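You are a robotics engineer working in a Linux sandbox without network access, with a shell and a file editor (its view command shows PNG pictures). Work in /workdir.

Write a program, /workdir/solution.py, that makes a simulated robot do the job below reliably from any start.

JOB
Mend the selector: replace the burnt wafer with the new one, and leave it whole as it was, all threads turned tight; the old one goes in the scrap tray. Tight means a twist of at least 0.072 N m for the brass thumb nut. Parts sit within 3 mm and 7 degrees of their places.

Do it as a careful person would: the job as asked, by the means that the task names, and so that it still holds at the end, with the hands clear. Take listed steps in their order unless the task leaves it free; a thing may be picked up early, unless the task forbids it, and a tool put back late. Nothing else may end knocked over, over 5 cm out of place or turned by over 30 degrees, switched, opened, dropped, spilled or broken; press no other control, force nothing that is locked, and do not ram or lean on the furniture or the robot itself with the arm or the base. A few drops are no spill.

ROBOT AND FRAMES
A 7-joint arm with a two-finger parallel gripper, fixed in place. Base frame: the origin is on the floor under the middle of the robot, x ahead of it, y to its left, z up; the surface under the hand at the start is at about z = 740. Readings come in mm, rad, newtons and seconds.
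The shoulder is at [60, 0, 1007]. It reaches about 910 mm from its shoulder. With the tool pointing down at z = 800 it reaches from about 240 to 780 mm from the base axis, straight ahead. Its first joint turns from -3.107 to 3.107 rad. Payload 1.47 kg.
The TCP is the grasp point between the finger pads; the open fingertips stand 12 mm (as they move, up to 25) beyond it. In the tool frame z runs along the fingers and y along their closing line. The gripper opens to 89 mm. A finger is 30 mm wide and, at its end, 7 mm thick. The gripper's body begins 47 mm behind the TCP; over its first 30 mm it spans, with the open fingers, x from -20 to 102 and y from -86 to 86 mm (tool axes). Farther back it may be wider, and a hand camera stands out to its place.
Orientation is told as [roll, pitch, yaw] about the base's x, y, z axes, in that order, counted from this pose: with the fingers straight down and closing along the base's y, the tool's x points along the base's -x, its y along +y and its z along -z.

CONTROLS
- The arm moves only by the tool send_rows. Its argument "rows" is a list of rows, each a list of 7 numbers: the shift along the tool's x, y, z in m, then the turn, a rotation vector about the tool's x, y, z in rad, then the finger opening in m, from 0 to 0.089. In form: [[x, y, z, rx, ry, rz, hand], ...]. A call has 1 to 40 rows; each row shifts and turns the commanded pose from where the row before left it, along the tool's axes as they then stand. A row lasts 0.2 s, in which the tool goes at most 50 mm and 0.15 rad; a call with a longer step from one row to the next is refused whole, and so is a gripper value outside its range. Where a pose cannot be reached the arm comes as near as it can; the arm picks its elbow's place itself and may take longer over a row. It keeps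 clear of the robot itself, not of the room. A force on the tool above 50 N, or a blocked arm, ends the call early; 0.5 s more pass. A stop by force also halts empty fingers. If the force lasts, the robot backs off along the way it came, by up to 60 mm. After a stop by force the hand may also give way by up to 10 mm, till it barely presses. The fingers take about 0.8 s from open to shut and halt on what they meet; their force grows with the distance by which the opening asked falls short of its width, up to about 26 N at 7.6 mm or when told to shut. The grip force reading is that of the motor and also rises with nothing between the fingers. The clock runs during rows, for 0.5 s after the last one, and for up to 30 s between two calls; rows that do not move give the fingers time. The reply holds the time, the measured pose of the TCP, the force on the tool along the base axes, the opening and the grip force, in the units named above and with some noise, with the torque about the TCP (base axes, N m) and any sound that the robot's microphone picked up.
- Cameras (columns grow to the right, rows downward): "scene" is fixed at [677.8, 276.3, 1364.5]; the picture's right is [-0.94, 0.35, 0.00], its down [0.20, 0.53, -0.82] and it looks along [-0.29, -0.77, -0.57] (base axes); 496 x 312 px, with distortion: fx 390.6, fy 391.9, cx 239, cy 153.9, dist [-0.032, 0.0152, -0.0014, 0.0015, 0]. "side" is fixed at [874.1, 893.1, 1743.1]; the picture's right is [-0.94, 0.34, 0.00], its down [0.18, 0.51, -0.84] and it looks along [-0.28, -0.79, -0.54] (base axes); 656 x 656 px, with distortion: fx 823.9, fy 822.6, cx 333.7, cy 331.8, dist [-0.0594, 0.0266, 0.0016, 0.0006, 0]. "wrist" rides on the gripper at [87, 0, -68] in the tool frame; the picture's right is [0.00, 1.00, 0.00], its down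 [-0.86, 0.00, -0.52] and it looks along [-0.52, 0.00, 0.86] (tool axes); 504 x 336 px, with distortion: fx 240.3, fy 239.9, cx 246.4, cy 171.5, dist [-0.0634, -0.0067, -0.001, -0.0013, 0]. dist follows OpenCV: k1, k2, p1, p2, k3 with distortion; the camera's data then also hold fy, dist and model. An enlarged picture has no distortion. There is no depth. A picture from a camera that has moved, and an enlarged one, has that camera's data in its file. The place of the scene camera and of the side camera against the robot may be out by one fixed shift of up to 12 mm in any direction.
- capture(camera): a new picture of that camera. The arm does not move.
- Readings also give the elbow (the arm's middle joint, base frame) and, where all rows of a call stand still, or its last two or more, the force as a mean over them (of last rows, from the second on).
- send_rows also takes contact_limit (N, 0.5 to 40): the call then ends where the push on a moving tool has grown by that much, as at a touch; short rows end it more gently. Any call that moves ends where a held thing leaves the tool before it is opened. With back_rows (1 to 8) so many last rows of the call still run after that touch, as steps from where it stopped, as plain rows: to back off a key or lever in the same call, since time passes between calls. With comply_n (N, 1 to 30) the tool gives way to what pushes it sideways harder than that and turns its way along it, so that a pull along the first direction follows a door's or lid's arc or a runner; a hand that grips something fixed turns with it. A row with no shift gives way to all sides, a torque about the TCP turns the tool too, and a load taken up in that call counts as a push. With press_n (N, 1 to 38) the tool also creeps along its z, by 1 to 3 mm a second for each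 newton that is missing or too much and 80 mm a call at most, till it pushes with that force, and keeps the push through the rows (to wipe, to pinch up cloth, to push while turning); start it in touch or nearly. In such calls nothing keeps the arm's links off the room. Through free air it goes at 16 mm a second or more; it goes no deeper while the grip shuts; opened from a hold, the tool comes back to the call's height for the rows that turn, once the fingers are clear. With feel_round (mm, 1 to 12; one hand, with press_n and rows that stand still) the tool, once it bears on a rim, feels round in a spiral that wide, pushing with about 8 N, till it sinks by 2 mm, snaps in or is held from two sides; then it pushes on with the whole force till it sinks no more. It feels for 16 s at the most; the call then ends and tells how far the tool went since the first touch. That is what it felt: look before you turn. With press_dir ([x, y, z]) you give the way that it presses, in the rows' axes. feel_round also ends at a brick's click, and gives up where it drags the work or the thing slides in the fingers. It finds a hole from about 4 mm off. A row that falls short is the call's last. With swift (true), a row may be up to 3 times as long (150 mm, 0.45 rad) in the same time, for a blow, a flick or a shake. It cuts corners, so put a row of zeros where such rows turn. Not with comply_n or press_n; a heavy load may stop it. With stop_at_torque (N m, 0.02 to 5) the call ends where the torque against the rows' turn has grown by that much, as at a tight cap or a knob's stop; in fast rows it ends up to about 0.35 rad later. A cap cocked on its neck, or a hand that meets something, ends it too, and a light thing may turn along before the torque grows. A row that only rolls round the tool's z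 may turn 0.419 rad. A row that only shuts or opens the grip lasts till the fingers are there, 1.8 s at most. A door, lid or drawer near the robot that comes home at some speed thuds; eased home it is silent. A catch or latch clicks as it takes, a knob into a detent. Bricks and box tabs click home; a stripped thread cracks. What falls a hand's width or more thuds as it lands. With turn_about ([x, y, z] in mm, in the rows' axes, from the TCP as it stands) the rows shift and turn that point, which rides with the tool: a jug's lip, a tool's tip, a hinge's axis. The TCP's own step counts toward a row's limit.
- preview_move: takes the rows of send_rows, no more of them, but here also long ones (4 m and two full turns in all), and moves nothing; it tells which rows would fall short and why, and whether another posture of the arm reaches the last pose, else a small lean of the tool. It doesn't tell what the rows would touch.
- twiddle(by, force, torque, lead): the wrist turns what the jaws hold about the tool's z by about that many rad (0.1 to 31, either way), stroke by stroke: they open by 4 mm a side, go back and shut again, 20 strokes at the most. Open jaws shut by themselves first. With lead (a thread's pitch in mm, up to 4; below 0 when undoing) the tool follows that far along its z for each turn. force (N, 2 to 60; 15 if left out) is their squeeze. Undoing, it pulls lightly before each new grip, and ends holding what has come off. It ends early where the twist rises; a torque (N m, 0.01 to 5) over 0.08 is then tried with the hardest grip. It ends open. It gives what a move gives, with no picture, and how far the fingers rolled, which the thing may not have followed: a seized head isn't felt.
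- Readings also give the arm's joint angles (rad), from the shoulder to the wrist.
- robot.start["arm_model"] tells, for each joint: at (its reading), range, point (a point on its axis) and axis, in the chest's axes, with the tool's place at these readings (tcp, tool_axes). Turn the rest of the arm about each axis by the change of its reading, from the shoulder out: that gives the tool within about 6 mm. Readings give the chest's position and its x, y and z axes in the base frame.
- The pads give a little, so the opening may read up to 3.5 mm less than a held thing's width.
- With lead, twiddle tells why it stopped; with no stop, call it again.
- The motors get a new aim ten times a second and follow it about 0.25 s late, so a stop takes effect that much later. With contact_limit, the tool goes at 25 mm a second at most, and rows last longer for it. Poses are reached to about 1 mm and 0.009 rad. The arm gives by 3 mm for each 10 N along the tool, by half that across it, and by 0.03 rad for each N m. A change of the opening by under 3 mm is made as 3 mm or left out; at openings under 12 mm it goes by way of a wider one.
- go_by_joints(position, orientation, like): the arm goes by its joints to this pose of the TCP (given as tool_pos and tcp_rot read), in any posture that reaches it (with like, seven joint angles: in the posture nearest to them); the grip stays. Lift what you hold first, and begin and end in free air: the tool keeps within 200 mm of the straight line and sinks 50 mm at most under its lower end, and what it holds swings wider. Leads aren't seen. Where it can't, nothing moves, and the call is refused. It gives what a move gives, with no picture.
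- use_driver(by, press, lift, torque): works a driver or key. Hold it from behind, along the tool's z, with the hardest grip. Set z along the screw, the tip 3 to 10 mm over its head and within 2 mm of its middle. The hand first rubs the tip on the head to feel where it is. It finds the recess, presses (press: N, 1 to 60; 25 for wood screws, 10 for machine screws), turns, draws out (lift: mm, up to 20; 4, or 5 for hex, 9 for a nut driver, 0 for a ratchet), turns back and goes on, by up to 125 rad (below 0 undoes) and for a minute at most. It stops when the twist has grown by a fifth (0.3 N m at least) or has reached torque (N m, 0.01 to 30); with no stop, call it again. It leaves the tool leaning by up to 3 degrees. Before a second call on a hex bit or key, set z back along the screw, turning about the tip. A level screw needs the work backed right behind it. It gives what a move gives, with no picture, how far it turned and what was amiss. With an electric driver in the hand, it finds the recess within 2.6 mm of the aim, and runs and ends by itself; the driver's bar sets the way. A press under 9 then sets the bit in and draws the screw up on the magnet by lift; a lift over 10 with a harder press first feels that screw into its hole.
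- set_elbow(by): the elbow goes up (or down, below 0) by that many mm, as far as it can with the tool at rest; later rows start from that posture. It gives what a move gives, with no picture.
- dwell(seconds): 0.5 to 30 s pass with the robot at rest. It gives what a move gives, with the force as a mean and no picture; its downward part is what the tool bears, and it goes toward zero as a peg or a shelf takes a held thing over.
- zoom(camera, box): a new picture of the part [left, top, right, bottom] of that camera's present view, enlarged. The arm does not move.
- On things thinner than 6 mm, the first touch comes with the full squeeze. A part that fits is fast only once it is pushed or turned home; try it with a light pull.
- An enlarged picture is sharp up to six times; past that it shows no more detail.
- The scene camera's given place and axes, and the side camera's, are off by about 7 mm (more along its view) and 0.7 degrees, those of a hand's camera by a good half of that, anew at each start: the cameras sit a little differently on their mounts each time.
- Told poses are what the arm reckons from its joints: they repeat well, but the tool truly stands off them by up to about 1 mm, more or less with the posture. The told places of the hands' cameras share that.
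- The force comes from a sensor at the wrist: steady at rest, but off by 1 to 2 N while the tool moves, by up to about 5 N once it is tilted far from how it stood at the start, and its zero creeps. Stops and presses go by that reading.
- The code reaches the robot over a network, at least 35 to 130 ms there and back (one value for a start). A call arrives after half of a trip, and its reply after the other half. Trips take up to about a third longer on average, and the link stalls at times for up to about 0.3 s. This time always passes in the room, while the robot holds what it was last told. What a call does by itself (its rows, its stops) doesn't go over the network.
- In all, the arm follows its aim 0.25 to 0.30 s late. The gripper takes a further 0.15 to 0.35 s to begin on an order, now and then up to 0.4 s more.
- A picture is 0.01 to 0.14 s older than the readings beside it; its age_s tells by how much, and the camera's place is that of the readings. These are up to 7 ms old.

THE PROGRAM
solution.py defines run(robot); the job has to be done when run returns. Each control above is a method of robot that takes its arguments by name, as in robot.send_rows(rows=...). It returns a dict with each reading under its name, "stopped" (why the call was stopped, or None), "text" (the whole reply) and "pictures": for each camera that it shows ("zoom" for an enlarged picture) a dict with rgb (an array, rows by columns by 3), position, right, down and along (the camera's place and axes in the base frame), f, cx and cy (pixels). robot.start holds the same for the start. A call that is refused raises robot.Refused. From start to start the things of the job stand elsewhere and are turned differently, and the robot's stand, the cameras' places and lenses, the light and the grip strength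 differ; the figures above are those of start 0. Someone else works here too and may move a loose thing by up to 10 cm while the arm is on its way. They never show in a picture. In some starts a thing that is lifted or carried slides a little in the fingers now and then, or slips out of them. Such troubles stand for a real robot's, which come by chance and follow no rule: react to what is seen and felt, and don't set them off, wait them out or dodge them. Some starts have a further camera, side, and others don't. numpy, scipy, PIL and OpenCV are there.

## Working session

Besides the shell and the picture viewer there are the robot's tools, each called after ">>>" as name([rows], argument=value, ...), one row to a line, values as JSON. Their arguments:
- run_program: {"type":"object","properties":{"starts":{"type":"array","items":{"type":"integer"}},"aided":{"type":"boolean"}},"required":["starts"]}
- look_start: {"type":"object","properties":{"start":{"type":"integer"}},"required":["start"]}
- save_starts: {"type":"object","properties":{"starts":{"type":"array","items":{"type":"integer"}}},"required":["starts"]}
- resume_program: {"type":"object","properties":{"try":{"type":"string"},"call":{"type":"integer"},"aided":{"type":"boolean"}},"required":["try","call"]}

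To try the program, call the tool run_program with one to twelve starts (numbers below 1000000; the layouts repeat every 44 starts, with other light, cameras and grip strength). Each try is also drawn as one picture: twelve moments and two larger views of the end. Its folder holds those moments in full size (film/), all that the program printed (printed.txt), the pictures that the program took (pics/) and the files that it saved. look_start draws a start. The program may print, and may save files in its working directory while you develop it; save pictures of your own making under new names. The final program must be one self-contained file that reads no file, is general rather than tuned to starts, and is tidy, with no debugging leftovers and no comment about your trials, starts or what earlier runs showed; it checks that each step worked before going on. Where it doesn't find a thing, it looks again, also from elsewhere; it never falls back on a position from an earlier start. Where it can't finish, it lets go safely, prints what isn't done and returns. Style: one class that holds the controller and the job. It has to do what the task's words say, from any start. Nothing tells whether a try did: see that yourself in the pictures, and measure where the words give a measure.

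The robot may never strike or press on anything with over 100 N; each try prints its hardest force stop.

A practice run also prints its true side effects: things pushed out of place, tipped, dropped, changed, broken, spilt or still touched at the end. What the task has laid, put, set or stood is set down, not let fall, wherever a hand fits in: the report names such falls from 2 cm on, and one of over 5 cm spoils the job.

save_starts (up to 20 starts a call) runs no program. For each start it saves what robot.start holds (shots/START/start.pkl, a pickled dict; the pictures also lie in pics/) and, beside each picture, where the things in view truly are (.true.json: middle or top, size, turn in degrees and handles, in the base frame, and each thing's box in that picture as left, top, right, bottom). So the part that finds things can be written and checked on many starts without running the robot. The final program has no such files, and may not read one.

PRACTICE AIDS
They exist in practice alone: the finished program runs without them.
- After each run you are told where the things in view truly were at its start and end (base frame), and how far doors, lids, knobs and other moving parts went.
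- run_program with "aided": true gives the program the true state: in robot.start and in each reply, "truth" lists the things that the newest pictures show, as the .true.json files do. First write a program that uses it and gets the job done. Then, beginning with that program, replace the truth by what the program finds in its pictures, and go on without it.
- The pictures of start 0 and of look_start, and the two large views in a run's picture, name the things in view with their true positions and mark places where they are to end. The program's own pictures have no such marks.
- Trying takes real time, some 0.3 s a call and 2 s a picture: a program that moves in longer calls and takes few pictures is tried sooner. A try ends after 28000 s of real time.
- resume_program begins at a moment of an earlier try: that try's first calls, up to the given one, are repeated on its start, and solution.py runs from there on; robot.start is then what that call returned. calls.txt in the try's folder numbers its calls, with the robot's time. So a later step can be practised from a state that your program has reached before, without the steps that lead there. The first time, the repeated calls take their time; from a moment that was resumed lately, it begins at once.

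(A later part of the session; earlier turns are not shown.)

>>> run_program(starts=[128,129,130,131,132,133,134,135,136,137,138,139])

```text
start 128: the program ran to its end; ended at 748 s after 344 calls; force stops 0; side effects: none; picture: runs/032_start128/film.png
truly, at the start (base frame, mm): switch spacer middle [464.0, -561.0, 783.0], turned -135.0 degrees; switch spacer middle [464.0, -561.0, 807.0], turned -135.0 degrees; switch spacer middle [464.0, -561.0, 831.0], turned -135.0 degrees; green wafer middle [442.0, -583.0, 795.0], turned -135.0 degrees; new wafer middle [210.0, -716.0, 765.0], turned -111.0 degrees; scale plate middle [442.0, -583.0, 842.0], turned -135.0 degrees; brass thumb nut middle [464.0, -561.0, 852.0], turned -135.0 degrees; brass thumb nut middle [419.0, -606.0, 852.0], turned -135.0 degrees; selector knob middle [442.0, -583.0, 858.0], turned -135.0 degrees; burnt wafer middle [442.0, -583.0, 819.0], turned -135.0 degrees; scrap top [647.0, -528.0, 744.0], turned -128.0 degrees; selector base middle [442.0, -583.0, 800.0], turned -135.0 degrees
truly, at the end (base frame, mm): switch spacer middle [465.0, -561.0, 783.0], turned -135.0 degrees; switch spacer middle [465.0, -561.0, 807.0], turned -135.0 degrees; switch spacer middle [464.0, -561.0, 831.0], turned -135.0 degrees; green wafer middle [442.0, -584.0, 795.0], turned -135.0 degrees; new wafer middle [442.0, -584.0, 819.0], turned -135.0 degrees; scale plate middle [442.0, -584.0, 842.0], turned -135.0 degrees; brass thumb nut middle [465.0, -561.0, 852.0], turned -175.0 degrees; brass thumb nut middle [419.0, -606.0, 852.0], turned -169.0 degrees; selector knob middle [442.0, -584.0, 858.0], turned -135.0 degrees; burnt wafer middle [644.0, -527.0,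 747.0], turned -137.0 degrees; scrap top [647.0, -528.0, 744.0], turned -128.0 degrees; selector base middle [442.0, -584.0, 800.0], turned -135.0 degrees; scrap tray middle [647.0, -528.0, 752.0], turned -128.0 degrees; parking board middle [303.0, -752.0, 751.0], turned -111.0 degrees; selector leaflet middle [651.0, -801.0, 873.0], turned -135.0 degrees
The selector is mended.

start 129: the program ran to its end; ended at 736 s after 328 calls; force stops 0; side effects: none; picture: runs/032_start129/film.png
truly, at the start (base frame, mm): switch spacer middle [358.0, -455.0, 783.0], turned -135.0 degrees; switch spacer middle [358.0, -455.0, 807.0], turned -135.0 degrees; switch spacer middle [358.0, -455.0, 831.0], turned -135.0 degrees; green wafer middle [336.0, -477.0, 795.0], turned -135.0 degrees; new wafer middle [109.0, -611.0, 765.0], turned -120.0 degrees; scale plate middle [336.0, -477.0, 842.0], turned -135.0 degrees; brass thumb nut middle [358.0, -455.0, 852.0], turned -135.0 degrees; brass thumb nut middle [313.0, -500.0, 852.0], turned -135.0 degrees; selector knob middle [336.0, -477.0, 858.0], turned -135.0 degrees; burnt wafer middle [336.0, -477.0, 819.0], turned -135.0 degrees; scrap top [503.0, -389.0, 744.0], turned -144.0 degrees; scrap tray middle [503.0, -389.0, 752.0], turned -144.0 degrees; selector base middle [336.0, -477.0, 800.0], turned -135.0 degrees
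truly, at the end (base frame, mm): switch spacer middle [358.0, -455.0, 783.0], turned -135.0 degrees; switch spacer middle [358.0, -455.0, 807.0], turned -135.0 degrees; switch spacer middle [359.0, -455.0, 831.0], turned -135.0 degrees; green wafer middle [336.0, -477.0, 795.0], turned -135.0 degrees; new wafer middle [336.0, -477.0, 819.0], turned -135.0 degrees; scale plate middle [336.0, -478.0, 842.0], turned -135.0 degrees; brass thumb nut middle [358.0, -455.0, 852.0], turned -176.0 degrees; brass thumb nut middle [313.0, -500.0, 852.0], turned -169.0 degrees; selector knob middle [336.0, -477.0, 858.0], turned -134.0 degrees; burnt wafer middle [502.0, -388.0, 747.0], turned -135.0 degrees; scrap top [503.0, -389.0, 744.0], turned -144.0 degrees; selector base middle [336.0, -477.0, 800.0], turned -135.0 degrees; scrap tray middle [503.0, -389.0, 752.0], turned -144.0 degrees; parking board middle [196.0, -661.0, 751.0], turned -120.0 degrees; selector leaflet middle [517.0, -751.0, 873.0], turned -130.0 degrees
The selector is mended.

start 130: the program ran to its end; ended at 746 s after 348 calls; force stops 0; side effects: none; picture: runs/032_start130/film.png
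truly, at the start (base frame, mm): switch spacer middle [561.0, -465.0, 783.0], turned -135.0 degrees; switch spacer middle [561.0, -465.0, 807.0], turned -135.0 degrees; green wafer middle [583.0, -442.0, 795.0], turned -135.0 degrees; new wafer middle [370.0, -556.0, 765.0], turned -128.0 degrees; scale plate middle [583.0, -442.0, 842.0], turned -135.0 degrees; brass thumb nut middle [606.0, -419.0, 852.0], turned -135.0 degrees; brass thumb nut middle [561.0, -465.0, 852.0], turned -135.0 degrees; selector knob middle [583.0, -442.0, 858.0], turned -135.0 degrees; burnt wafer middle [583.0, -442.0, 819.0], turned -135.0 degrees; scrap top [722.0, -244.0, 744.0], turned -106.0 degrees
truly, at the end (base frame, mm): switch spacer middle [561.0, -465.0, 783.0], turned -135.0 degrees; switch spacer middle [561.0, -465.0, 807.0], turned -135.0 degrees; green wafer middle [583.0, -442.0, 795.0], turned -135.0 degrees; new wafer middle [583.0, -442.0, 819.0], turned -135.0 degrees; scale plate middle [583.0, -442.0, 842.0], turned -135.0 degrees; brass thumb nut middle [606.0, -419.0, 852.0], turned 163.0 degrees; brass thumb nut middle [561.0, -465.0, 852.0], turned -161.0 degrees; selector knob middle [583.0, -442.0, 858.0], turned -135.0 degrees; burnt wafer middle [721.0, -244.0, 747.0], turned -135.0 degrees; scrap top [722.0, -244.0, 744.0], turned -106.0 degrees; selector base middle [583.0, -442.0, 800.0], turned -135.0 degrees; scrap tray middle [722.0, -244.0, 752.0], turned -106.0 degrees; parking board middle [448.0, -618.0, 751.0], turned -128.0 degrees; selector leaflet middle [799.0, -667.0, 873.0], turned -132.0 degrees
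Setback: the fingers did not find the right thumb nut.
The selector is mended.

start 131: the program ran to its end; ended at 732 s after 332 calls; force stops 0; side effects: none; picture: runs/032_start131/film.png
truly, at the start (base frame, mm): switch spacer middle [429.0, -455.0, 783.0], turned -135.0 degrees; switch spacer middle [429.0, -455.0, 807.0], turned -135.0 degrees; green wafer middle [406.0, -477.0, 795.0], turned -135.0 degrees; new wafer middle [240.0, -586.0, 765.0], turned -142.0 degrees; scale plate middle [406.0, -477.0, 842.0], turned -135.0 degrees; brass thumb nut middle [429.0, -455.0, 852.0], turned -135.0 degrees; brass thumb nut middle [384.0, -500.0, 852.0], turned -135.0 degrees; selector knob middle [406.0, -477.0, 858.0], turned -135.0 degrees; burnt wafer middle [406.0, -477.0, 819.0], turned -135.0 degrees; scrap top [540.0, -300.0, 744.0], turned -127.0 degrees; selector base middle [406.0, -477.0, 800.0], turned -135.0 degrees; scrap tray middle [540.0, -300.0, 752.0], turned -127.0 degrees; parking board middle [302.0, -665.0, 751.0], turned -142.0 degrees
truly, at the end (base frame, mm): switch spacer middle [429.0, -455.0, 783.0], turned -135.0 degrees; switch spacer middle [429.0, -455.0, 807.0], turned -135.0 degrees; green wafer middle [406.0, -477.0, 795.0], turned -135.0 degrees; new wafer middle [407.0, -477.0, 819.0], turned -135.0 degrees; scale plate middle [406.0, -478.0, 842.0], turned -135.0 degrees; brass thumb nut middle [429.0, -455.0, 852.0], turned -174.0 degrees; brass thumb nut middle [384.0, -500.0, 852.0], turned -168.0 degrees; selector knob middle [406.0, -477.0, 858.0], turned -135.0 degrees; burnt wafer middle [540.0, -301.0, 747.0], turned -135.0 degrees; scrap top [540.0, -300.0, 744.0], turned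 -127.0 degrees; selector base middle [406.0, -477.0, 800.0], turned -135.0 degrees; scrap tray middle [540.0, -300.0, 752.0], turned -127.0 degrees; parking board middle [302.0, -665.0, 751.0], turned -142.0 degrees; selector leaflet middle [645.0, -714.0, 873.0], turned -134.0 degrees
The selector is mended.

start 132: the program ran to its end; ended at 739 s after 331 calls; force stops 0; side effects: none; picture: runs/032_start132/film.png
truly, at the start (base frame, mm): switch spacer middle [500.0, -455.0, 783.0], turned -135.0 degrees; switch spacer middle [500.0, -455.0, 807.0], turned -135.0 degrees; green wafer middle [477.0, -477.0, 795.0], turned -135.0 degrees; new wafer middle [269.0, -551.0, 765.0], turned -136.0 degrees; scale plate middle [477.0, -477.0, 842.0], turned -135.0 degrees; brass thumb nut middle [500.0, -455.0, 852.0], turned -135.0 degrees; brass thumb nut middle [455.0, -500.0, 852.0], turned -135.0 degrees; selector knob middle [477.0, -477.0, 858.0], turned -135.0 degrees; burnt wafer middle [477.0, -477.0, 819.0], turned -135.0 degrees; scrap top [684.0, -359.0, 744.0], turned -155.0 degrees; selector base middle [477.0, -477.0, 800.0], turned -135.0 degrees
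truly, at the end (base frame, mm): switch spacer middle [500.0, -455.0, 783.0], turned -135.0 degrees; switch spacer middle [500.0, -455.0, 807.0], turned -135.0 degrees; green wafer middle [477.0, -477.0, 795.0], turned -135.0 degrees; new wafer middle [477.0, -478.0, 819.0], turned -135.0 degrees; scale plate middle [478.0, -478.0, 842.0], turned -135.0 degrees; brass thumb nut middle [500.0, -455.0, 852.0], turned -179.0 degrees; brass thumb nut middle [455.0, -500.0, 852.0], turned -177.0 degrees; selector knob middle [477.0, -477.0, 858.0], turned -134.0 degrees; burnt wafer middle [685.0, -360.0, 747.0], turned -134.0 degrees; scrap top [684.0, -359.0, 744.0], turned -155.0 degrees; selector base middle [477.0, -477.0, 800.0], turned -135.0 degrees; parking board middle [339.0, -622.0, 751.0], turned -136.0 degrees; scrap tray middle [684.0, -359.0, 752.0], turned -155.0 degrees; selector leaflet middle [611.0, -788.0, 873.0], turned -139.0 degrees
The selector is mended.

start 133: the program ran to its end; ended at 758 s after 351 calls; force stops 0; side effects: none; picture: runs/032_start133/film.png
truly, at the start (base frame, mm): switch spacer middle [535.0, -419.0, 783.0], turned -135.0 degrees; switch spacer middle [535.0, -419.0, 807.0], turned -135.0 degrees; switch spacer middle [535.0, -419.0, 831.0], turned -135.0 degrees; green wafer middle [513.0, -442.0, 795.0], turned -135.0 degrees; new wafer middle [323.0, -542.0, 765.0], turned -140.0 degrees; scale plate middle [513.0, -442.0, 842.0], turned -135.0 degrees; brass thumb nut middle [535.0, -419.0, 852.0], turned -135.0 degrees; brass thumb nut middle [490.0, -465.0, 852.0], turned -135.0 degrees; selector knob middle [513.0, -442.0, 858.0], turned -135.0 degrees; burnt wafer middle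 [513.0, -442.0, 819.0], turned -135.0 degrees; scrap top [690.0, -341.0, 744.0], turned -158.0 degrees
truly, at the end (base frame, mm): switch spacer middle [535.0, -419.0, 783.0], turned -135.0 degrees; switch spacer middle [535.0, -420.0, 807.0], turned -135.0 degrees; switch spacer middle [535.0, -419.0, 831.0], turned -135.0 degrees; green wafer middle [513.0, -442.0, 795.0], turned -135.0 degrees; new wafer middle [512.0, -442.0, 819.0], turned -135.0 degrees; scale plate middle [513.0, -442.0, 842.0], turned -135.0 degrees; brass thumb nut middle [535.0, -419.0, 852.0], turned -179.0 degrees; brass thumb nut middle [490.0, -465.0, 852.0], turned -178.0 degrees; selector knob middle [512.0, -442.0, 858.0], turned -136.0 degrees; burnt wafer middle [689.0, -341.0, 747.0], turned -134.0 degrees; scrap top [690.0, -341.0, 744.0], turned -158.0 degrees; selector base middle [512.0, -442.0, 800.0], turned -135.0 degrees; scrap tray middle [690.0, -341.0, 752.0], turned -158.0 degrees; parking board middle [387.0, -618.0, 751.0], turned -140.0 degrees; selector leaflet middle [677.0, -715.0, 873.0], turned -133.0 degrees
Setback: the fingers did not find the knob.
The selector is mended.

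start 134: the program ran to its end; ended at 774 s after 348 calls; force stops 0; side effects: none; picture: runs/032_start134/film.png
truly, at the start (base frame, mm): switch spacer middle [464.0, -561.0, 783.0], turned -135.0 degrees; switch spacer middle [464.0, -561.0, 807.0], turned -135.0 degrees; switch spacer middle [464.0, -561.0, 831.0], turned -135.0 degrees; green wafer middle [442.0, -583.0, 795.0], turned -135.0 degrees; new wafer middle [262.0, -695.0, 765.0], turned -131.0 degrees; scale plate middle [442.0, -583.0, 842.0], turned -135.0 degrees; brass thumb nut middle [464.0, -561.0, 852.0], turned -135.0 degrees; brass thumb nut middle [419.0, -606.0, 852.0], turned -135.0 degrees; selector knob middle [442.0, -583.0, 858.0], turned -135.0 degrees; burnt wafer middle [442.0, -583.0, 819.0], turned -135.0 degrees; scrap top [649.0, -501.0, 744.0], turned -173.0 degrees; selector base middle [442.0, -583.0, 800.0], turned -135.0 degrees
truly, at the end (base frame, mm): switch spacer middle [464.0, -561.0, 783.0], turned -135.0 degrees; switch spacer middle [465.0, -561.0, 807.0], turned -135.0 degrees; switch spacer middle [464.0, -561.0, 831.0], turned -135.0 degrees; green wafer middle [442.0, -583.0, 795.0], turned -135.0 degrees; new wafer middle [442.0, -583.0, 819.0], turned -135.0 degrees; scale plate middle [442.0, -584.0, 842.0], turned -135.0 degrees; brass thumb nut middle [464.0, -561.0, 852.0], turned -171.0 degrees; brass thumb nut middle [419.0, -606.0, 852.0], turned -169.0 degrees; selector knob middle [442.0, -583.0, 858.0], turned -135.0 degrees; burnt wafer middle [651.0, -503.0, 747.0], turned -134.0 degrees; scrap top [649.0, -501.0, 744.0], turned -173.0 degrees; selector base middle [442.0, -583.0, 800.0], turned -135.0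 degrees; scrap tray middle [649.0, -501.0, 752.0], turned -173.0 degrees; parking board middle [337.0, -760.0, 751.0], turned -131.0 degrees; selector leaflet middle [675.0, -822.0, 873.0], turned -137.0 degrees
Setback: the fingers did not find the right thumb nut.
The selector is mended.

start 135: the program ran to its end; ended at 731 s after 334 calls; force stops 0; side effects: none; picture: runs/032_start135/film.png
truly, at the start (base frame, mm): switch spacer middle [500.0, -455.0, 783.0], turned -135.0 degrees; switch spacer middle [500.0, -455.0, 807.0], turned -135.0 degrees; switch spacer middle [500.0, -455.0, 831.0], turned -135.0 degrees; green wafer middle [477.0, -477.0, 795.0], turned -135.0 degrees; new wafer middle [230.0, -551.0, 765.0], turned -147.0 degrees; scale plate middle [477.0, -477.0, 842.0], turned -135.0 degrees; brass thumb nut middle [500.0, -455.0, 852.0], turned -135.0 degrees; brass thumb nut middle [455.0, -500.0, 852.0], turned -135.0 degrees; selector knob middle [477.0, -477.0, 858.0], turned -135.0 degrees; burnt wafer middle [477.0, -477.0, 819.0], turned -135.0 degrees; scrap top [625.0, -352.0, 744.0], turned -99.0 degrees; parking board middle [285.0, -635.0, 751.0], turned -147.0 degrees
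truly, at the end (base frame, mm): switch spacer middle [500.0, -455.0, 783.0], turned -135.0 degrees; switch spacer middle [500.0, -455.0, 807.0], turned -135.0 degrees; switch spacer middle [500.0, -455.0, 831.0], turned -136.0 degrees; green wafer middle [477.0, -477.0, 795.0], turned -135.0 degrees; new wafer middle [477.0, -478.0, 819.0], turned -135.0 degrees; scale plate middle [477.0, -478.0, 842.0], turned -135.0 degrees; brass thumb nut middle [500.0, -455.0, 852.0], turned -178.0 degrees; brass thumb nut middle [455.0, -500.0, 852.0], turned -172.0 degrees; selector knob middle [477.0, -477.0, 858.0], turned -135.0 degrees; burnt wafer middle [625.0, -353.0, 747.0], turned -135.0 degrees; scrap top [625.0, -352.0, 744.0], turned -99.0 degrees; selector base middle [477.0, -477.0, 800.0], turned -135.0 degrees; scrap tray middle [625.0, -352.0, 752.0], turned -99.0 degrees; parking board middle [285.0, -635.0, 751.0], turned -147.0 degrees; selector leaflet middle [789.0, -634.0, 873.0], turned -135.0 degrees
The selector is mended.

start 136: the program ran to its end; ended at 877 s after 405 calls; force stops 0; side effects: none; picture: runs/032_start136/film.png
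truly, at the start (base frame, mm): switch spacer middle [384.0, -571.0, 783.0], turned -135.0 degrees; switch spacer middle [429.0, -525.0, 807.0], turned -135.0 degrees; switch spacer middle [384.0, -571.0, 807.0], turned -135.0 degrees; green wafer middle [407.0, -548.0, 795.0], turned -135.0 degrees; new wafer middle [199.0, -601.0, 765.0], turned -151.0 degrees; scale plate middle [407.0, -548.0, 842.0], turned -135.0 degrees; brass thumb nut middle [429.0, -525.0, 852.0], turned -135.0 degrees; brass thumb nut middle [384.0, -571.0, 852.0], turned -135.0 degrees; selector knob middle [407.0, -548.0, 858.0], turned -135.0 degrees; burnt wafer middle [407.0, -548.0, 819.0], turned -135.0 degrees; scrap top [585.0, -386.0, 744.0], turned -124.0 degrees; scrap tray middle [585.0, -386.0, 752.0], turned -124.0 degrees; selector base middle [407.0, -548.0, 800.0], turned -135.0 degrees
truly, at the end (base frame, mm): switch spacer middle [384.0, -571.0, 783.0], turned -135.0 degrees; switch spacer middle [429.0, -525.0, 807.0], turned -135.0 degrees; switch spacer middle [384.0, -571.0, 807.0], turned -135.0 degrees; green wafer middle [407.0, -548.0, 795.0], turned -135.0 degrees; new wafer middle [407.0, -549.0, 819.0], turned -135.0 degrees; scale plate middle [407.0, -549.0, 842.0], turned -135.0 degrees; brass thumb nut middle [429.0, -525.0, 852.0], turned -170.0 degrees; brass thumb nut middle [384.0, -571.0, 852.0], turned -21.0 degrees; selector knob middle [407.0, -548.0, 858.0], turned -135.0 degrees; burnt wafer middle [586.0, -387.0, 747.0], turned -135.0 degrees; scrap top [585.0, -386.0, 744.0], turned -124.0 degrees; selector base middle [407.0, -548.0, 800.0], turned -135.0 degrees; parking board middle [248.0, -688.0, 751.0], turned -151.0 degrees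; scrap tray middle [585.0, -386.0, 752.0], turned -124.0 degrees; selector leaflet middle [628.0, -763.0, 873.0], turned -132.0 degrees
Setback: the scale plate slipped out of the fingers.
Setback: the scale plate lay where it could not be gripped.
Setback: the right thumb nut slipped out of the fingers.
The selector is mended.

start 137: the program ran to its end; ended at 764 s after 354 calls; force stops 0; side effects: none; picture: runs/032_start137/film.png
truly, at the start (base frame, mm): switch spacer middle [500.0, -525.0, 783.0], turned -135.0 degrees; switch spacer middle [455.0, -571.0, 783.0], turned -135.0 degrees; switch spacer middle [500.0, -525.0, 807.0], turned -135.0 degrees; switch spacer middle [455.0, -571.0, 807.0], turned -135.0 degrees; green wafer middle [477.0, -548.0, 795.0], turned -135.0 degrees; new wafer middle [291.0, -642.0, 765.0], turned -141.0 degrees; scale plate middle [477.0, -548.0, 842.0], turned -135.0 degrees; brass thumb nut middle [500.0, -525.0, 852.0], turned -135.0 degrees; brass thumb nut middle [455.0, -571.0, 852.0], turned -135.0 degrees; selector knob middle [477.0, -548.0, 858.0], turned -135.0 degrees; burnt wafer middle [477.0, -548.0, 819.0], turned -135.0 degrees; scrap top [668.0, -435.0, 744.0], turned -164.0 degrees; selector base middle [477.0, -548.0, 800.0], turned -135.0 degrees
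truly, at the end (base frame, mm): switch spacer middle [500.0, -525.0, 783.0], turned -135.0 degrees; switch spacer middle [455.0, -571.0, 783.0], turned -135.0 degrees; switch spacer middle [500.0, -526.0, 807.0], turned -135.0 degrees; switch spacer middle [455.0, -571.0, 807.0], turned -135.0 degrees; green wafer middle [477.0, -548.0, 795.0], turned -135.0 degrees; new wafer middle [477.0, -549.0, 819.0], turned -135.0 degrees; scale plate middle [477.0, -548.0, 842.0], turned -135.0 degrees; brass thumb nut middle [500.0, -525.0, 852.0], turned -171.0 degrees; brass thumb nut middle [455.0, -571.0, 852.0], turned -150.0 degrees; selector knob middle [477.0, -548.0, 858.0], turned -135.0 degrees; burnt wafer middle [668.0, -435.0, 747.0], turned -135.0 degrees; scrap top [668.0, -435.0, 744.0], turned -164.0 degrees; selector base middle [477.0, -548.0, 800.0], turned -135.0 degrees; scrap tray middle [668.0, -435.0, 752.0], turned -164.0 degrees; parking board middle [354.0, -720.0, 751.0], turned -141.0 degrees; selector leaflet middle [704.0, -766.0, 873.0], turned -137.0 degrees
Setback: the fingers did not find the right thumb nut.
The selector is mended.

start 138: the program ran to its end; ended at 786 s after 364 calls; force stops 0; side effects: none; picture: runs/032_start138/film.png
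truly, at the start (base frame, mm): switch spacer middle [429.0, -455.0, 783.0], turned -135.0 degrees; switch spacer middle [429.0, -455.0, 807.0], turned -135.0 degrees; switch spacer middle [429.0, -455.0, 831.0], turned -135.0 degrees; green wafer middle [407.0, -477.0, 795.0], turned -135.0 degrees; new wafer middle [166.0, -592.0, 765.0], turned -124.0 degrees; scale plate middle [407.0, -477.0, 842.0], turned -135.0 degrees; brass thumb nut middle [429.0, -455.0, 852.0], turned -135.0 degrees; brass thumb nut middle [384.0, -500.0, 852.0], turned -135.0 degrees; selector knob middle [407.0, -477.0, 858.0], turned -135.0 degrees; burnt wafer middle [407.0, -477.0, 819.0], turned -135.0 degrees; scrap top [509.0, -276.0, 744.0], turned -155.0 degrees; scrap tray middle [509.0, -276.0, 752.0], turned -155.0 degrees; selector base middle [407.0, -477.0, 800.0], turned -135.0 degrees
truly, at the end (base frame, mm): switch spacer middle [429.0, -454.0, 783.0], turned -135.0 degrees; switch spacer middle [429.0, -454.0, 807.0], turned -134.0 degrees; switch spacer middle [429.0, -454.0, 831.0], turned -135.0 degrees; green wafer middle [406.0, -477.0, 795.0], turned -135.0 degrees; new wafer middle [406.0, -477.0, 819.0], turned -135.0 degrees; scale plate middle [407.0, -477.0, 842.0], turned -135.0 degrees; brass thumb nut middle [429.0, -454.0, 852.0], turned -176.0 degrees; brass thumb nut middle [384.0, -500.0, 852.0], turned -122.0 degrees; selector knob middle [406.0, -477.0, 858.0], turned -134.0 degrees; burnt wafer middle [522.0, -282.0, 747.0], turned -135.0 degrees; scrap top [509.0, -277.0, 744.0], turned -155.0 degrees; selector base middle [406.0, -477.0, 800.0], turned -135.0 degrees; scrap tray middle [509.0, -277.0, 752.0], turned -155.0 degrees;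 parking board middle [248.0, -648.0, 751.0], turned -124.0 degrees; selector leaflet middle [646.0, -692.0, 873.0], turned -128.0 degrees
Setback: the right thumb nut slipped out of the fingers.
The selector is mended.

start 139: the program ran to its end; ended at 723 s after 333 calls; force stops 0; side effects: none; picture: runs/032_start139/film.png
truly, at the start (base frame, mm): switch spacer middle [429.0, -455.0, 783.0], turned -135.0 degrees; switch spacer middle [429.0, -455.0, 807.0], turned -135.0 degrees; green wafer middle [406.0, -477.0, 795.0], turned -135.0 degrees; new wafer middle [170.0, -544.0, 765.0], turned -136.0 degrees; scale plate middle [406.0, -477.0, 842.0], turned -135.0 degrees; brass thumb nut middle [429.0, -455.0, 852.0], turned -135.0 degrees; brass thumb nut middle [384.0, -500.0, 852.0], turned -135.0 degrees; selector knob middle [406.0, -477.0, 858.0], turned -135.0 degrees; burnt wafer middle [406.0, -477.0, 819.0], turned -135.0 degrees; scrap top [596.0, -348.0, 744.0], turned -154.0 degrees; parking board middle [239.0, -617.0, 751.0], turned -136.0 degrees
truly, at the end (base frame, mm): switch spacer middle [429.0, -455.0, 783.0], turned -135.0 degrees; switch spacer middle [429.0, -455.0, 807.0], turned -135.0 degrees; green wafer middle [407.0, -478.0, 795.0], turned -135.0 degrees; new wafer middle [406.0, -478.0, 819.0], turned -135.0 degrees; scale plate middle [406.0, -477.0, 842.0], turned -135.0 degrees; brass thumb nut middle [429.0, -455.0, 852.0], turned -172.0 degrees; brass thumb nut middle [384.0, -500.0, 852.0], turned -169.0 degrees; selector knob middle [407.0, -477.0, 858.0], turned -135.0 degrees; burnt wafer middle [597.0, -348.0, 747.0], turned -134.0 degrees; scrap top [596.0, -348.0, 744.0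], turned -154.0 degrees; selector base middle [407.0, -477.0, 800.0], turned -135.0 degrees; scrap tray middle [596.0, -348.0, 752.0], turned -154.0 degrees; parking board middle [239.0, -617.0, 751.0], turned -136.0 degrees; selector leaflet middle [580.0, -736.0, 873.0], turned -129.0 degrees
The selector is mended.
```

```bash
cd /workdir; cp solution.py dev/old/solution_batch032.py; ls runs/032_start136; cat runs/032_start136/printed.txt; grep -n -i "twiddle" runs/032_start136/calls.txt | cut -c1-260; echo; grep -n -i "twiddle" runs/032_start138/calls.txt | cut -c1-260; echo;  grep -n -i "twiddle" runs/032_start139/calls.txt | cut -c1-260
```

```text
calls.txt
film
film.png
pics
printed.txt
solution.py
Setback: the scale plate slipped out of the fingers.
Setback: the scale plate lay where it could not be gripped.
Setback: the right thumb nut slipped out of the fingers.
The selector is mended.
271:271 588.8 s twiddle
361:361 802.9 s twiddle
375:375 834.8 s twiddle

273:273 596.6 s twiddle
321:321 710.8 s twiddle
335:335 743.9 s twiddle

244:244 530.0 s twiddle
290:290 648.1 s twiddle
304:304 680.7 s twiddle
```

```bash
cd /workdir/dev; cat main.py
```

```text
class SelectorRepair:
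    def __init__(self, robot):
        self.robot = robot
        self.reading_shift = np.zeros(3)
        self.read(robot.start)
        self.aim = self.tool
        self.hand = self.opening
        wrist = robot.start["pictures"]["wrist"]
        self.lens = {key: wrist[key] for key in ("f", "fy", "cx", "cy", "dist")}
        self.picture_size = np.array(wrist["rgb"].shape[1::-1])
        self.sightings = []    # (tool, camera) as told, for each picture
        self.align_readings(camera_pose(wrist))
        self.camera_offset = np.eye(4)
        self.selector = None
        self.stack = [BURNT_WAFER] + UPPER_PARTS
        self.lying = {}        # the poses of the loose things, as last seen
        self.held = None
        self.in_hand = None    # the held part's pose in the tool's frame
        self.failed_grips = []
        self.had_setback = False

    # ------------------------------------------------------------ moving

    def read(self, reply):
        self.tool = pose(reply["tool_pos"] + self.reading_shift)
        self.tool[:3, :3] = Rotation.from_euler("xyz", reply["tcp_rot"]).as_matrix() @ np.diag([-1, 1, -1])
        self.force = np.array(reply["ft_force"])
        self.opening = reply["opening"]
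        self.stopped = reply["stopped"] or ""

    def send(self, course, rest=0, **options):
        """Sends a row for each item of the course: a pose to go to, or a finger opening. True if nothing stopped it."""
        start, rows = self.aim, []
        for item in course + [None] * rest:
            step = np.eye(4)
            if isinstance(item, np.ndarray):
                step, self.aim = inverse(self.aim) @ item, item
            elif item is not None:
                self.hand = item
            rows.append(np.round([*step[:3, 3] / 1000, *turn_of(step), self.hand / 1000], 7).tolist())
        for first in range(0, len(rows), 40):
            self.read(self.robot.send_rows(rows=rows[first:first + 40], **options))
            if self.stopped:
                way = (self.aim - start)[:3, 3]
                self.aim = shifted(self.aim, way * ((self.tool - self.aim)[:3, 3] @ way) / max(way @ way, 1e-6))
                break
        miss = inverse(self.aim) @ self.tool
        astray = norm(miss[:3, 3]) > 4 + 0.4 * norm(self.force) or norm(turn_of(miss)) > 0.04
        if astray or "now the measured one" in self.stopped:
            self.aim = self.tool
        if self.held and (self.opening < 0.55 * self.held.width or "left the tool" in self.stopped):
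            part, self.held = self.held, None
            self.lying[part] = self.tool @ self.in_hand
            raise Setback(f"the {part.name} slipped out of the fingers")
        return not (self.stopped or astray)

    @staticmethod
    def stretch(start, end, step):
        """Poses along the straight way from start to end."""
        shift, turn = (end - start)[:3, 3], turn_of(inverse(start) @ end)
        count = max(1, math.ceil(norm(shift) / step - 0.01), math.ceil(norm(turn) / 0.14))
        return [shifted(start, shift * k / count) @ pose(turn=turn * k / count) for k in range(1, count + 1)]

    @staticmethod
    def rolled(start, angle):
        """Poses that turn the tool about its own axis; above 0 is the way that tightens."""
        count = max(1, math.ceil(abs(angle) / 0.41))
        return [start @ level(0, 0, 0, angle * k / count) for k in range(1, count + 1)]

    def move(self, *legs, **options):
        """Goes straight through legs of (pose, mm a row)."""
        poses = [self.aim]
        for end, step in legs:
            poses += self.stretch(poses[-1], end, step)
        return self.send(poses[1:], **options)

    def travel(self, target, hand=None):
        """Goes up, over the selector and down to the target, never through the last joint's stop."""
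        if hand and not self.held:
            self.hand = hand
        height = max(CLEAR_Z - 15 * bool(self.held), min(self.aim[2, 3], target[2, 3]))
        start = within_reach(at_height(self.aim, max(height, self.aim[2, 3])))
        end = within_reach(at_height(target, max(height, target[2, 3])))
        swing = wrap(bearing(end[:3, 3]) - bearing(start[:3, 3])) - (roll_of(end) - roll_of(start))
        half = shifted(turned(start, UP * swing / 2, start[:3, 3]), (end - start)[:3, 3] / 2)
        ways = [start, half, end, target] if abs(swing) > 2 else [start, end, target]
        if norm((target - self.aim)[:2, 3]) < 12 and norm(turn_of(inverse(self.aim) @ target)) < 0.2:
            ways = [target]
        ways = [way for way, last in zip(ways, [self.aim] + ways) if not np.allclose(way, last, atol=1e-3)]
        arrived = self.move(*[(way, 30 if self.held else 45) for way in ways], rest=1)
        if not arrived and (self.stopped or not self.move((target, 20), rest=1, contact_limit=10)):
            raise Setback(f"the arm did not get to its place ({self.stopped or 'out of reach'})")
        self.aim = shifted(self.aim, 0.3 * (self.tool - self.aim)[:3, 3])

    def press(self, force, course=(), rest=3, **options):
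        """Pushes straight down with that force, through the course, and eases off again."""
        before = self.aim
        self.send(list(course), rest, press_n=force, press_dir=(-self.aim[2, :3]).tolist(), **options)
        self.aim = before
        for _ in range(4):
            self.aim = shifted(self.aim, (self.tool - self.aim)[:3, 3])
            if self.force[2] < 2.5:
                break
            self.move((raised(self.aim, 0.45 * self.force[2]), 10), rest=2)

    def let_go(self):
        part, self.held = self.held, None
        self.lying[part] = self.tool @ self.in_hand
        self.send([part.gap])

    # ------------------------------------------------------------ seeing

    def align_readings(self, camera):
        """Learns the camera's mount, and the small fixed shift between its told place and the tool's."""
        self.sightings.append((shifted(self.tool, -self.reading_shift), camera))
        tools, cameras = np.array(self.sightings).swapaxes(0, 1)
        rows = np.vstack([np.hstack([tool[:3, :3], np.eye(3)]) for tool in tools] + [0.3 * np.eye(6)[3:]])
        values = np.linalg.lstsq(rows, np.append((cameras - tools)[:, :3, 3], np.zeros(3)), rcond=None)[0]
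        self.mount = pose(values[:3], Rotation.from_matrix((inverse(tools) @ cameras)[:, :3, :3]).mean().as_rotvec())
        change, self.reading_shift = values[3:] - self.reading_shift, values[3:]
        self.tool, self.aim = shifted(self.tool, change), shifted(self.aim, change)

    def look(self, point=None, span=None):
        """A picture from the hand's camera; with a point, enlarged to about span mm round it."""
        if point is None:
            picture = self.robot.capture(camera="wrist")["pictures"]["wrist"]
        else:
            camera = self.tool @ self.mount @ self.camera_offset
            middle = project({**self.lens, "pose": camera}, point)
            size = span * self.lens["f"] / norm(point - camera[:3, 3]) / self.picture_size[1]
            half = self.picture_size * np.clip(size, 1 / 6, 0.8) / 2
            middle = np.clip(middle, half, self.picture_size - half)
            corners = np.round([*(middle - half), *(middle + half)]).astype(int).tolist()
            picture = self.robot.zoom(camera="wrist", box=corners)["pictures"]["zoom"]
        told = camera_pose(picture)
        self.align_readings(told)
        tool = told @ inverse(self.mount)
        screens = [solid for side in (1, -1) for solid in solids_at(finger(side, self.opening), tool)]
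        if self.held:
            screens += solids_at(SHAPES[self.held.kind], tool @ self.in_hand)
        return {**picture, "pose": told @ self.camera_offset, "tool": tool, "screens": screens}

    def look_for(self, part, point=None, span=None):
        """A picture in which the rest of the selector may hide the part."""
        view = self.look(point, span)
        view["screens"] += solids_at(self.selector_shape(part), self.selector)
        return view

    def selector_shape(self, but=None):
        return shape(BASE_SHAPE, *[placed(SHAPES[part.kind], part.x, 0, part.z) for part in self.stack if part != but])

    def count_as_mounted(self, part):
        self.stack.append(part)
        del self.lying[part]

    def seat_of(self, part):
        return self.selector @ pose((part.x, 0, part.z))

    @staticmethod
    def over(frame, z, back=0.0):
        """The tool's pose at height z over a frame, moved back from the camera's side."""
        return within_reach(at_height(frame @ pose((-back, 0, 0)) @ FLIP, z))

    def view_from(self, point, roll, z, back=0.0):
        """Brings the hand over a point, with the last joint at roll."""
        self.travel(self.over(level(*point, bearing(point) - roll), z, back), 89)

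    def first_bearing(self):
        """The direction in which the fixed camera shows the most of the blue mat."""
        picture = self.robot.start["pictures"]["scene"]
        angles = np.radians(np.arange(-170, 171, 5))
        radii = np.arange(380, 700, 20)
        points = np.stack([SHOULDER[0] + np.outer(np.cos(angles), radii), np.outer(np.sin(angles), radii),
                           np.full((len(angles), len(radii)), MAT_Z)], -1)
        colours, seen = colours_at({**picture, "pose": camera_pose(picture)}, points)
        blue = chroma(colours) @ (-1, 0, 1)
        votes = (seen & (blue > np.percentile(blue[seen], 60))).sum(1)
        return angles[np.convolve(votes, np.hanning(13), "same").argmax()]

    def fit_selector(self, guess):
        """One enlarged view of the selector, and its pose in it, however the camera is set."""
        piece = self.selector_shape()
        view = self.look(guess[:3, 3] + 95 * UP, 135)
        frame = sweep([view], piece, variants(guess, (-4, -2, 0, 2, 4), range(-12, 13, 4)), 21, 1.5)[0]
        frame = sweep([view], piece, variants(frame, (-1, 0, 1), (-2, 0, 2)), 3)[0]
        frame, share = refine([view], piece, frame, (5, 5, 5, 0.01, 0.01, 0.05))
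        return view, frame, share

    def find_selector(self):
        first = self.first_bearing()
        for turn in (0, -0.5, 0.5, -1.0, 1.0, -1.5, 1.5):
            angle = float(np.clip(first + turn, -2.9, 2.9))
            outward = np.array([math.cos(angle), math.sin(angle), 0])
            place = SHOULDER + 520 * outward + 43 * UP
            try:
                self.read(self.robot.go_by_joints(position=place.tolist(), like=[angle, 0.2, 0, 1.5, 0, 1.4, 1.57],
                                                  orientation=[0.0, 0.0, wrap(angle + math.pi / 2)]))
            except self.robot.Refused:
                continue
            self.aim = level(*(place + self.reading_shift), angle - math.pi / 2) @ FLIP
            self.send([89])
            view = self.look()
            middle = level(*(place + 90 * outward)[:2], MAT_Z, angle - math.pi / 2)
            for degrees in (range(-32, 33, 4), range(36, 325, 6)):
                for guess in sweep([view], self.selector_shape(), variants(middle, degrees), 200, 4.0, 2):
                    _, frame, share = self.fit_selector(guess)
                    if share > 0.5:
                        self.selector = level(*frame[:2, 3], MAT_Z, yaw_of(frame))
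                        return
        raise Setback("the selector was not found")

    def calibrate_camera(self):
        """Looks at the selector from several sides, to learn its pose and the camera's true place on the hand."""
        views, frames = [], []
        for roll, z, back in ((1.57, 950, 30), (-1.57, 915, 25), (0, 915, 30), (1.57, 895, 0)):
            self.view_from(self.selector[:3, 3], roll, z, back)
            view, frame, share = self.fit_selector(self.selector)
            if share > 0.55:
                views.append(view)
                frames.append(frame)
        if len(views) < 3:
            raise Setback("the selector could not be seen from enough sides")
        offset, selector = calibrate(views, self.selector_shape(), frames)
        views = [{**view, "pose": view["pose"] @ offset} for view in views]
        if refine(views, self.selector_shape(), selector, (1, 1, 0, 0, 0, 0.01), 0.5)[1] < 0.45:
            raise Setback("the views of the selector do not agree")
        self.camera_offset, self.selector = self.camera_offset @ offset, selector

    def check_selector(self):
        """Looks whether the selector stands where it stood, and follows it if not. True if it does."""
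        piece = self.selector_shape()
        view = self.look(self.selector[:3, 3] + 70 * UP, 150)
        frame, share = refine([view], piece, self.selector, (3, 3, 0, 0, 0, 0.03))
        if share > 0.5 and norm((frame - self.selector)[:3, 3]) < 1.0:
            return True
        for roll in (1.57, 0, -1.57):
            if share > 0.5:
                break
            self.view_from(self.selector[:3, 3], roll, 950, 30)
            guess = sweep([self.look()], piece, variants(self.selector, range(-40, 41, 4)), 120, 3.0)[0]
            view, frame, _ = self.fit_selector(guess)
            frame, share = refine([view], piece, level(*frame[:2, 3], MAT_Z, yaw_of(frame)), (3, 3, 0, 0, 0, 0.03))
        if share <= 0.5:
            raise Setback("the selector was lost from sight")
        self.selector = frame
        return False

    def go_over_seat(self, part, height=None):
        """Brings the hand over the part's seat, wherever the selector stands; with a height, the held part."""
        for _ in range(5):
            seat = self.seat_of(part)
            tool = self.over(seat, CLEAR_Z, 10) if height is None else raised(seat @ inverse(self.in_hand), height)
            self.travel(tool, part.gap)
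            if self.check_selector():
                return
        raise Setback("the selector does not stand still")

    def fit_lying(self, part, frame):
        """The pose of a part that lies upright about at frame, as seen from here, or None."""
        piece, turn = SHAPES[part.kind], 0.1 * (part.kind not in ROUND)
        view = self.look(middle_of(part, frame), min(max(75, 2 * part.width + 10), 235))
        frame = sweep([view], piece, variants(frame, (-8, -4, 0, 4, 8) if turn else (0,)), 8, 0.5)[0]
        frame = refine([view], piece, frame, (3, 3, 0, 0, 0, turn), 1.0)[0]
        frame, share = refine([view], piece, right_way_round(view, part, frame), (3, 3, 0, 0, 0, turn), 1.0)
        return frame if share > (0.58 if part.kind in FLAT else 0.45) else None

    def look_closely(self, part, frame):
        """Goes near a part that lies upright about at frame. Returns its pose, or None."""
        handy = min(variants(frame, (0, 180)), key=lambda each: abs(roll_of(each @ FLIP) - 1))
        if part is TRAY:
            self.travel(self.over(handy, CLEAR_Z, 20), 89)
        else:
            tool = within_reach(raised(handy @ grip_of(part), 60))
            self.travel(self.over(handy, CLEAR_Z) if self.touches(part, tool) else tool, part.gap)
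        return self.fit_lying(part, frame)
< truncated lines 278-512 >
... 1] @ frame[:3, 2]) > 0.2
        if not (abs(self.opening - part.width) < 4 or askew and 0.55 * part.width < self.opening < part.gap - 3):
            self.back_away(part, f"the fingers did not find the {part.name}")
        self.held, self.in_hand = part, inverse(tool) @ frame
        self.in_hand[::2, 3] = (inverse(self.tool) @ frame)[::2, 3]

    def lift(self, by, limit):
        """Draws the held part back along the fingers, and lets go of it if it sticks."""
        part, end = self.held, backed(self.aim, by)
        if not (self.move((end, 4), contact_limit=limit) or self.move((end, 2), contact_limit=limit)):
            self.lying[part] = self.tool @ self.in_hand
            self.back_away(part, f"the {part.name} is stuck")

    def lift_off_posts(self):
        self.lift(max(12, MAT_Z + SHAFT_TOP + 4 - (self.tool @ self.in_hand)[2, 3]), 25 if self.held is KNOB else 8)

    def pick_up(self, part):
        """Takes the part from wherever it is. True if it is then held squarely enough to be mounted."""
        if part not in self.stack:
            frame = self.locate(part)
            if self.had_setback:
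                self.locate_neighbours(part)
            off_seat = inverse(self.seat_of(part)) @ frame
            if part.kind != "nut" or norm(off_seat[:3, 3] * (3, 3, 1)) > 9 or tilt_of(off_seat) > 0.3:
                return self.pick_up_loose(part, frame)
            self.count_as_mounted(part)
        self.go_over_seat(part)
        if part.kind == "nut":
            self.unscrew(part)
        else:
            self.take(part, self.seat_of(part), self.seat_of(part) @ grip_of(part))
        self.stack.remove(part)
        self.lift_off_posts()
        return False

    def pick_up_loose(self, part, frame):
        tool = self.first_free(part, grips_of(part, frame)) if len(self.failed_grips) % 4 < 3 else None
        if tool is None:
            self.draw_clear(part, frame)
            raise Setback(f"the {part.name} lay where it could not be gripped")
        regular = on_known_floor(frame)
        if part.kind in ROUND and tilt_of(frame) < 0.5:
            frame = max(grip_frames(part, frame), key=lambda each: each[:3, 1] @ -tool[:3, 1])
        self.failed_grips.append(tool)
        self.take(part, frame, tool)
        self.failed_grips.clear()
        del self.lying[part]
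        if regular:
            self.lift(12, 8)
        elif frame[2, 3] > MAT_Z + 50 and tool[2, 2] < -0.9:
            self.lift_off_posts()
        else:
            self.lift(45, 8)
        mounting = self.seat_of(part) @ inverse(self.in_hand)
        return regular and abs(roll_of(mounting)) < 2.7 and not self.touches(part, mounting)

    def put_down(self, tool):
        """Lowers the held part from over that pose of the tool till it touches, lets go and rises."""
        part = self.held
        self.travel(raised(tool, 30))
        self.move((raised(tool, 12), 5), (raised(tool, 3), 3), (raised(tool, -6), 1), contact_limit=2.5)
        self.let_go()
        self.move((raised(self.aim, 45), 10))

    def parking_place(self):
        """A pose of the tool that sets the held part on a free spot of the mat, as upright as the hand can."""
        part = self.held
        righting = math.atan2(self.in_hand[0, 2], -self.in_hand[2, 2])
        pitch = min(righting, STEEPEST) if righting > -0.55 else STEEPEST * (righting < -2.4)
        pitch *= abs(self.in_hand[1, 2]) < 0.6
        own = PARKING.get(part, PARKING[PLATE])
        taken = {other: self.selector @ pose((*place, 0)) for other, place in PARKING.items() if other in self.stack}
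        taken.update(self.lying)
        for yaw in np.radians([0, 180, 45, -45, 135, -135, 90, -90]):
            stand = self.selector @ level(0, 0, 0, yaw) @ pose(turn=(0, -pitch, 0)) @ FLIP
            stand = shifted(stand, -middle_of(part, stand @ self.in_hand) * (1, 1, 0))
            stand = raised(stand, -min(outline_of(part, stand @ self.in_hand)[:, 2].min(), lowest_tip(part, stand)))
            for place in [own] + sorted(PARKING_AREA, key=lambda place: math.dist(place, own)):
                tool = shifted(stand, carried(self.selector, np.array([*place, 0])))
                if (abs(roll_of(tool)) < 2.5 and overreach(raised(tool, 45)) < 0
                        and norm(backed(tool, WRIST_LENGTH)[:2, 3]) > 260
                        and all(room_between(part, tool @ self.in_hand, other, frame) > 23
                                for other, frame in taken.items() if other != part)
                        and not self.touches(part, tool)):
                    return tool
        raise Setback(f"there is no free place for the {part.name}")

    def park(self):
        """Sets the held part down on the mat and sees where it lies."""
        part, tool = self.held, self.parking_place()
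        frame = tool @ self.in_hand
        self.put_down(tool)
        if tilt_of(frame) < 0.6:
            self.lying[part] = level(*middle_of(part, frame)[:2], MAT_Z, math.atan2(-frame[0, 1], frame[1, 1]))
        self.locate(part)

    # ------------------------------------------------------------ taking the selector apart

    def nut_grip(self, nut, roll):
        """The tool's pose on a seated nut, with the last joint at roll."""
        place = self.seat_of(nut)[:3, 3]
        return level(*place, bearing(place) - roll) @ grip_of(nut)

    def unscrew(self, nut):
        """Turns a nut till a light pull lifts it, and keeps hold of it."""
        start = self.nut_grip(nut, ROLL_LIMIT)
        self.reach_for(nut, start)
        for _ in range(14):
            turns = self.rolled(start, -2 * ROLL_LIMIT)
            self.send([0] + turns + [raised(turns[-1], STROKE_RISE + 3.5)], rest=3)
            if abs(self.opening - nut.width) > 3:
                break
            if self.tool[2, 3] > self.aim[2, 3] - 1.6 and self.force[2] > -3:
                self.held, self.in_hand = nut, inverse(grip_of(nut))
                return
            end, start = raised(turns[-1], STROKE_RISE), raised(start, STROKE_RISE)
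            self.send([end, nut.gap] + self.rolled(end, 2 * ROLL_LIMIT))
        self.back_away(nut, f"the {nut.name} did not come off")

    def remove(self, part):
        if not self.held:
            self.pick_up(part)
        self.park()

    def scrap(self, part):
        """Takes the part off and lays it in the tray, leaning the hand outwards if the tray stands far off."""
        if not self.held:
            self.pick_up(part)
        place = level(*self.locate(TRAY)[:2, 3], MAT_Z + 4, yaw_of(self.selector))
        if self.in_hand[0, 0] < 0:
            place = place @ level(0, 0, 0, math.pi)
        axis = np.cross(place[:3, 3] - SHOULDER, UP)
        for lean in np.arange(0, 0.7, 0.02):
            tool = turned(place, axis / norm(axis) * lean, place[:3, 3]) @ inverse(self.in_hand)
            if overreach(raised(tool, 45 + 40 * math.sin(lean))) < 0:
                break
        self.put_down(raised(tool, 40 * math.sin(lean)))
        tray = self.locate(TRAY)
        frame = self.fit_lying(part, place)
        self.lying[part] = self.search(part, place[:3, 3]) if frame is None else frame
        if (abs(carried(inverse(tray), outline_of(part, self.lying[part]))) > (65, 75, 25)).any():
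            raise Setback(f"the {part.name} does not lie in the tray")

    # ------------------------------------------------------------ putting it together

    def fetch(self, part):
        """Gets a square grip on the part. One that lies awkwardly is first stood on the mat."""
        for _ in range(6):
            if self.held:
                self.park()
            if self.pick_up(part):
                return
        raise Setback(f"the {part.name} could not be stood upright")

    def lower_onto(self, part):
        """Threads the held part on its posts. Returns how far over its seat it came to rest."""
        entry = (STUD_TOP if part.x else SHAFT_TOP) - part.z
        resting = {"nut": 6.5, "knob": 4.0}.get(part.kind, 1.8)
        self.go_over_seat(part, entry + 12)
        self.measure_held()
        wanted = self.seat_of(part) @ inverse(self.in_hand)
        self.move((raised(wanted, entry + 5), 3), rest=1)
        tool = shifted(wanted, 0.7 * (wanted - self.tool)[:3, 3] * (1, 1, 0))
        inside = min(entry, STUD_TOP - part.z) - 3
        self.move((raised(tool, entry + 2), 3), (raised(tool, inside), 1), (raised(tool, min(inside, 3)), 3),
                  (raised(tool, -2), 1), contact_limit=7)
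        for wiggle in (0, 0.025, 0.05):
            if part.kind in FLAT or self.tool[2, 3] - wanted[2, 3] > resting:
                self.press(9, rest=5 + int(self.tool[2, 3] - wanted[2, 3]) // 3)
            if self.tool[2, 3] - wanted[2, 3] < resting:
                break
            if wiggle and part.kind not in ROUND:
                axis = self.seat_of(part)[:3, 3]
                self.press(5, [turned(self.aim, UP * wiggle * math.sin(phase), axis)
                               for phase in np.linspace(0, 2 * math.pi, 17)])
            self.press(8, feel_round=3)
        gap = self.tool[2, 3] - wanted[2, 3]
        if not -3 < gap < resting or norm((self.tool - wanted)[:2, 3]) > 5:
            self.lift_off_posts()
            raise Setback(f"the {part.name} did not go on")
        return gap

    def tighten(self, nut):
        for _ in range(4):
            self.read(self.robot.twiddle(by=6, force=26, torque=TIGHTENING, lead=THREAD_PITCH))
            self.aim, self.hand = self.tool, self.opening
            if "torque" in self.stopped:
                return
        self.back_away(nut, f"the {nut.name} did not get tight")

    def screw_on(self, nut, gap):
        """Turns down a nut that sits on its stud, gap mm over its seat, and tightens it."""
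        seated = self.nut_grip(nut, -ROLL_LIMIT)
        start = raised(seated, max(gap, 0))
        self.send(self.rolled(self.aim, -roll_of(self.aim) - ROLL_LIMIT) + [start])
        for _ in range(14):
            start = raised(start, -min(STROKE_RISE, start[2, 3] - seated[2, 3]))
            self.send([0, raised(start, -0.7)])
            if not self.send(self.rolled(self.aim, 2 * ROLL_LIMIT), rest=2, stop_at_torque=0.06):
                break
            end = start @ level(0, 0, 0, 2 * ROLL_LIMIT)
            self.send([end, nut.gap] + self.rolled(end, -2 * ROLL_LIMIT))
        self.tighten(nut)

    def feel_top(self, part, push):
        """Touches a mounted part's top with the shut fingertips, pushes if asked, and tells how high it stands."""
        tool = raised(self.seat_of(part) @ FLIP, part.height + tip_length(0))
        self.move((raised(self.aim, tool[2, 3] + 10 - self.aim[2, 3]), 10))
        self.travel(raised(tool, 10))
        self.send([0])
        self.move((raised(tool, -3), 1), contact_limit=2.5)
        if push and self.stopped:
            self.press(push, rest=15)
        height = self.tool[2, 3] - tool[2, 3]
        self.move((raised(tool, 10), 10))
        return height

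    def seen_in_place(self, part):
        """Whether a picture from this side or another shows the part on its seat, turned the right way."""
        for roll in (1.57, 0):
            self.view_from(self.seat_of(part)[:3, 3], roll, CLEAR_Z, 10)
            self.check_selector()
            seat = self.seat_of(part)
            view = self.look_for(part, middle_of(part, seat), max(75, 2 * part.width + 10))
            frame, share = refine([view], SHAPES[part.kind], seat, (2, 2, 0, 0, 0, 0.05 * (part.kind not in ROUND)))
            miss = inverse(seat) @ frame
            if (share > 0.4 and norm(miss[:3, 3]) < 2.5 and abs(yaw_of(miss)) < 0.1
                    and (part is not PLATE or stripe_redness(view, frame) > 0.1)):
                return True
        return False

    def install(self, part):
        self.fetch(part)
        gap = self.lower_onto(part)
        self.let_go()
        self.count_as_mounted(part)
        if part.kind == "nut":
            self.screw_on(part, gap)
        seated = part.kind not in ("nut", "knob") or abs(self.feel_top(part, 30 * (part is KNOB))) < 2.2
        self.move((raised(self.aim, 25), 10))
        if not (seated and self.seen_in_place(part)):
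            self.stack.remove(part)
            self.lying[part] = self.seat_of(part)
            raise Setback(f"the {part.name} does not sit in its place")

    def retighten(self, nut):
        """Tightens the first nut again, as the second one may have eased it."""
        self.go_over_seat(nut)
        self.reach_for(nut, self.seat_of(nut) @ grip_of(nut))
        self.tighten(nut)
        self.move((raised(self.aim, 25), 10))

    # ------------------------------------------------------------ the job

    def survey(self):
        """Finds the selector, and beside it the tray and the new wafer."""
        self.find_selector()
        self.calibrate_camera()
        for part, side in ((TRAY, (-200, -20, 0)), (NEW_WAFER, (215, -85, 0))):
            self.lying[part] = self.search(part, carried(self.selector, np.array(side)))

    def withdraw(self):
        """Sets down whatever is still held, and takes the open hand clear."""
        if self.held:
            self.put_down(self.parking_place())
        self.send([max(self.hand, min(self.opening + 8, 89))])
        self.travel(within_reach(at_height(self.aim, max(CLEAR_Z + 50, self.aim[2, 3]))))
        self.send([89])

    def steps(self):
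        """The job, as what is to be done, the method that does it, and its part."""
        return ([("find the things", self.survey)]
                + [(f"take off the {part.name}", self.remove, part) for part in reversed(UPPER_PARTS)]
                + [("lay the burnt wafer in the tray", self.scrap, BURNT_WAFER)]
                + [(f"mount the {part.name}", self.install, part) for part in [NEW_WAFER] + UPPER_PARTS[:-1]]
                + [("tighten the left thumb nut again", self.retighten, LEFT_NUT),
                   ("mount the knob", self.install, KNOB)])

    def persist(self, method, *arguments):
        """Does a step, and starts it again after a setback. True if it got done."""
        for attempt in range(10):
            self.had_setback = attempt > 0
            try:
                method(*arguments)
                return True
            except Setback as setback:
                print(f"Setback: {setback}.")
            except self.robot.Refused as refusal:
                print(f"Refused: {refusal}")
                self.aim = self.tool
        return False

    def run(self):
        steps, left = self.steps(), []
        for index, (_, *call) in enumerate(steps):
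            if not self.persist(*call):
                left = [text for text, *_ in steps[index:]]
                break
        if not self.persist(self.withdraw):
            left.append("take the hand clear")
        print(f"Not done: {'; '.join(left)}." if left else "The selector is mended.")


def run(robot):
    SelectorRepair(robot).run()
```

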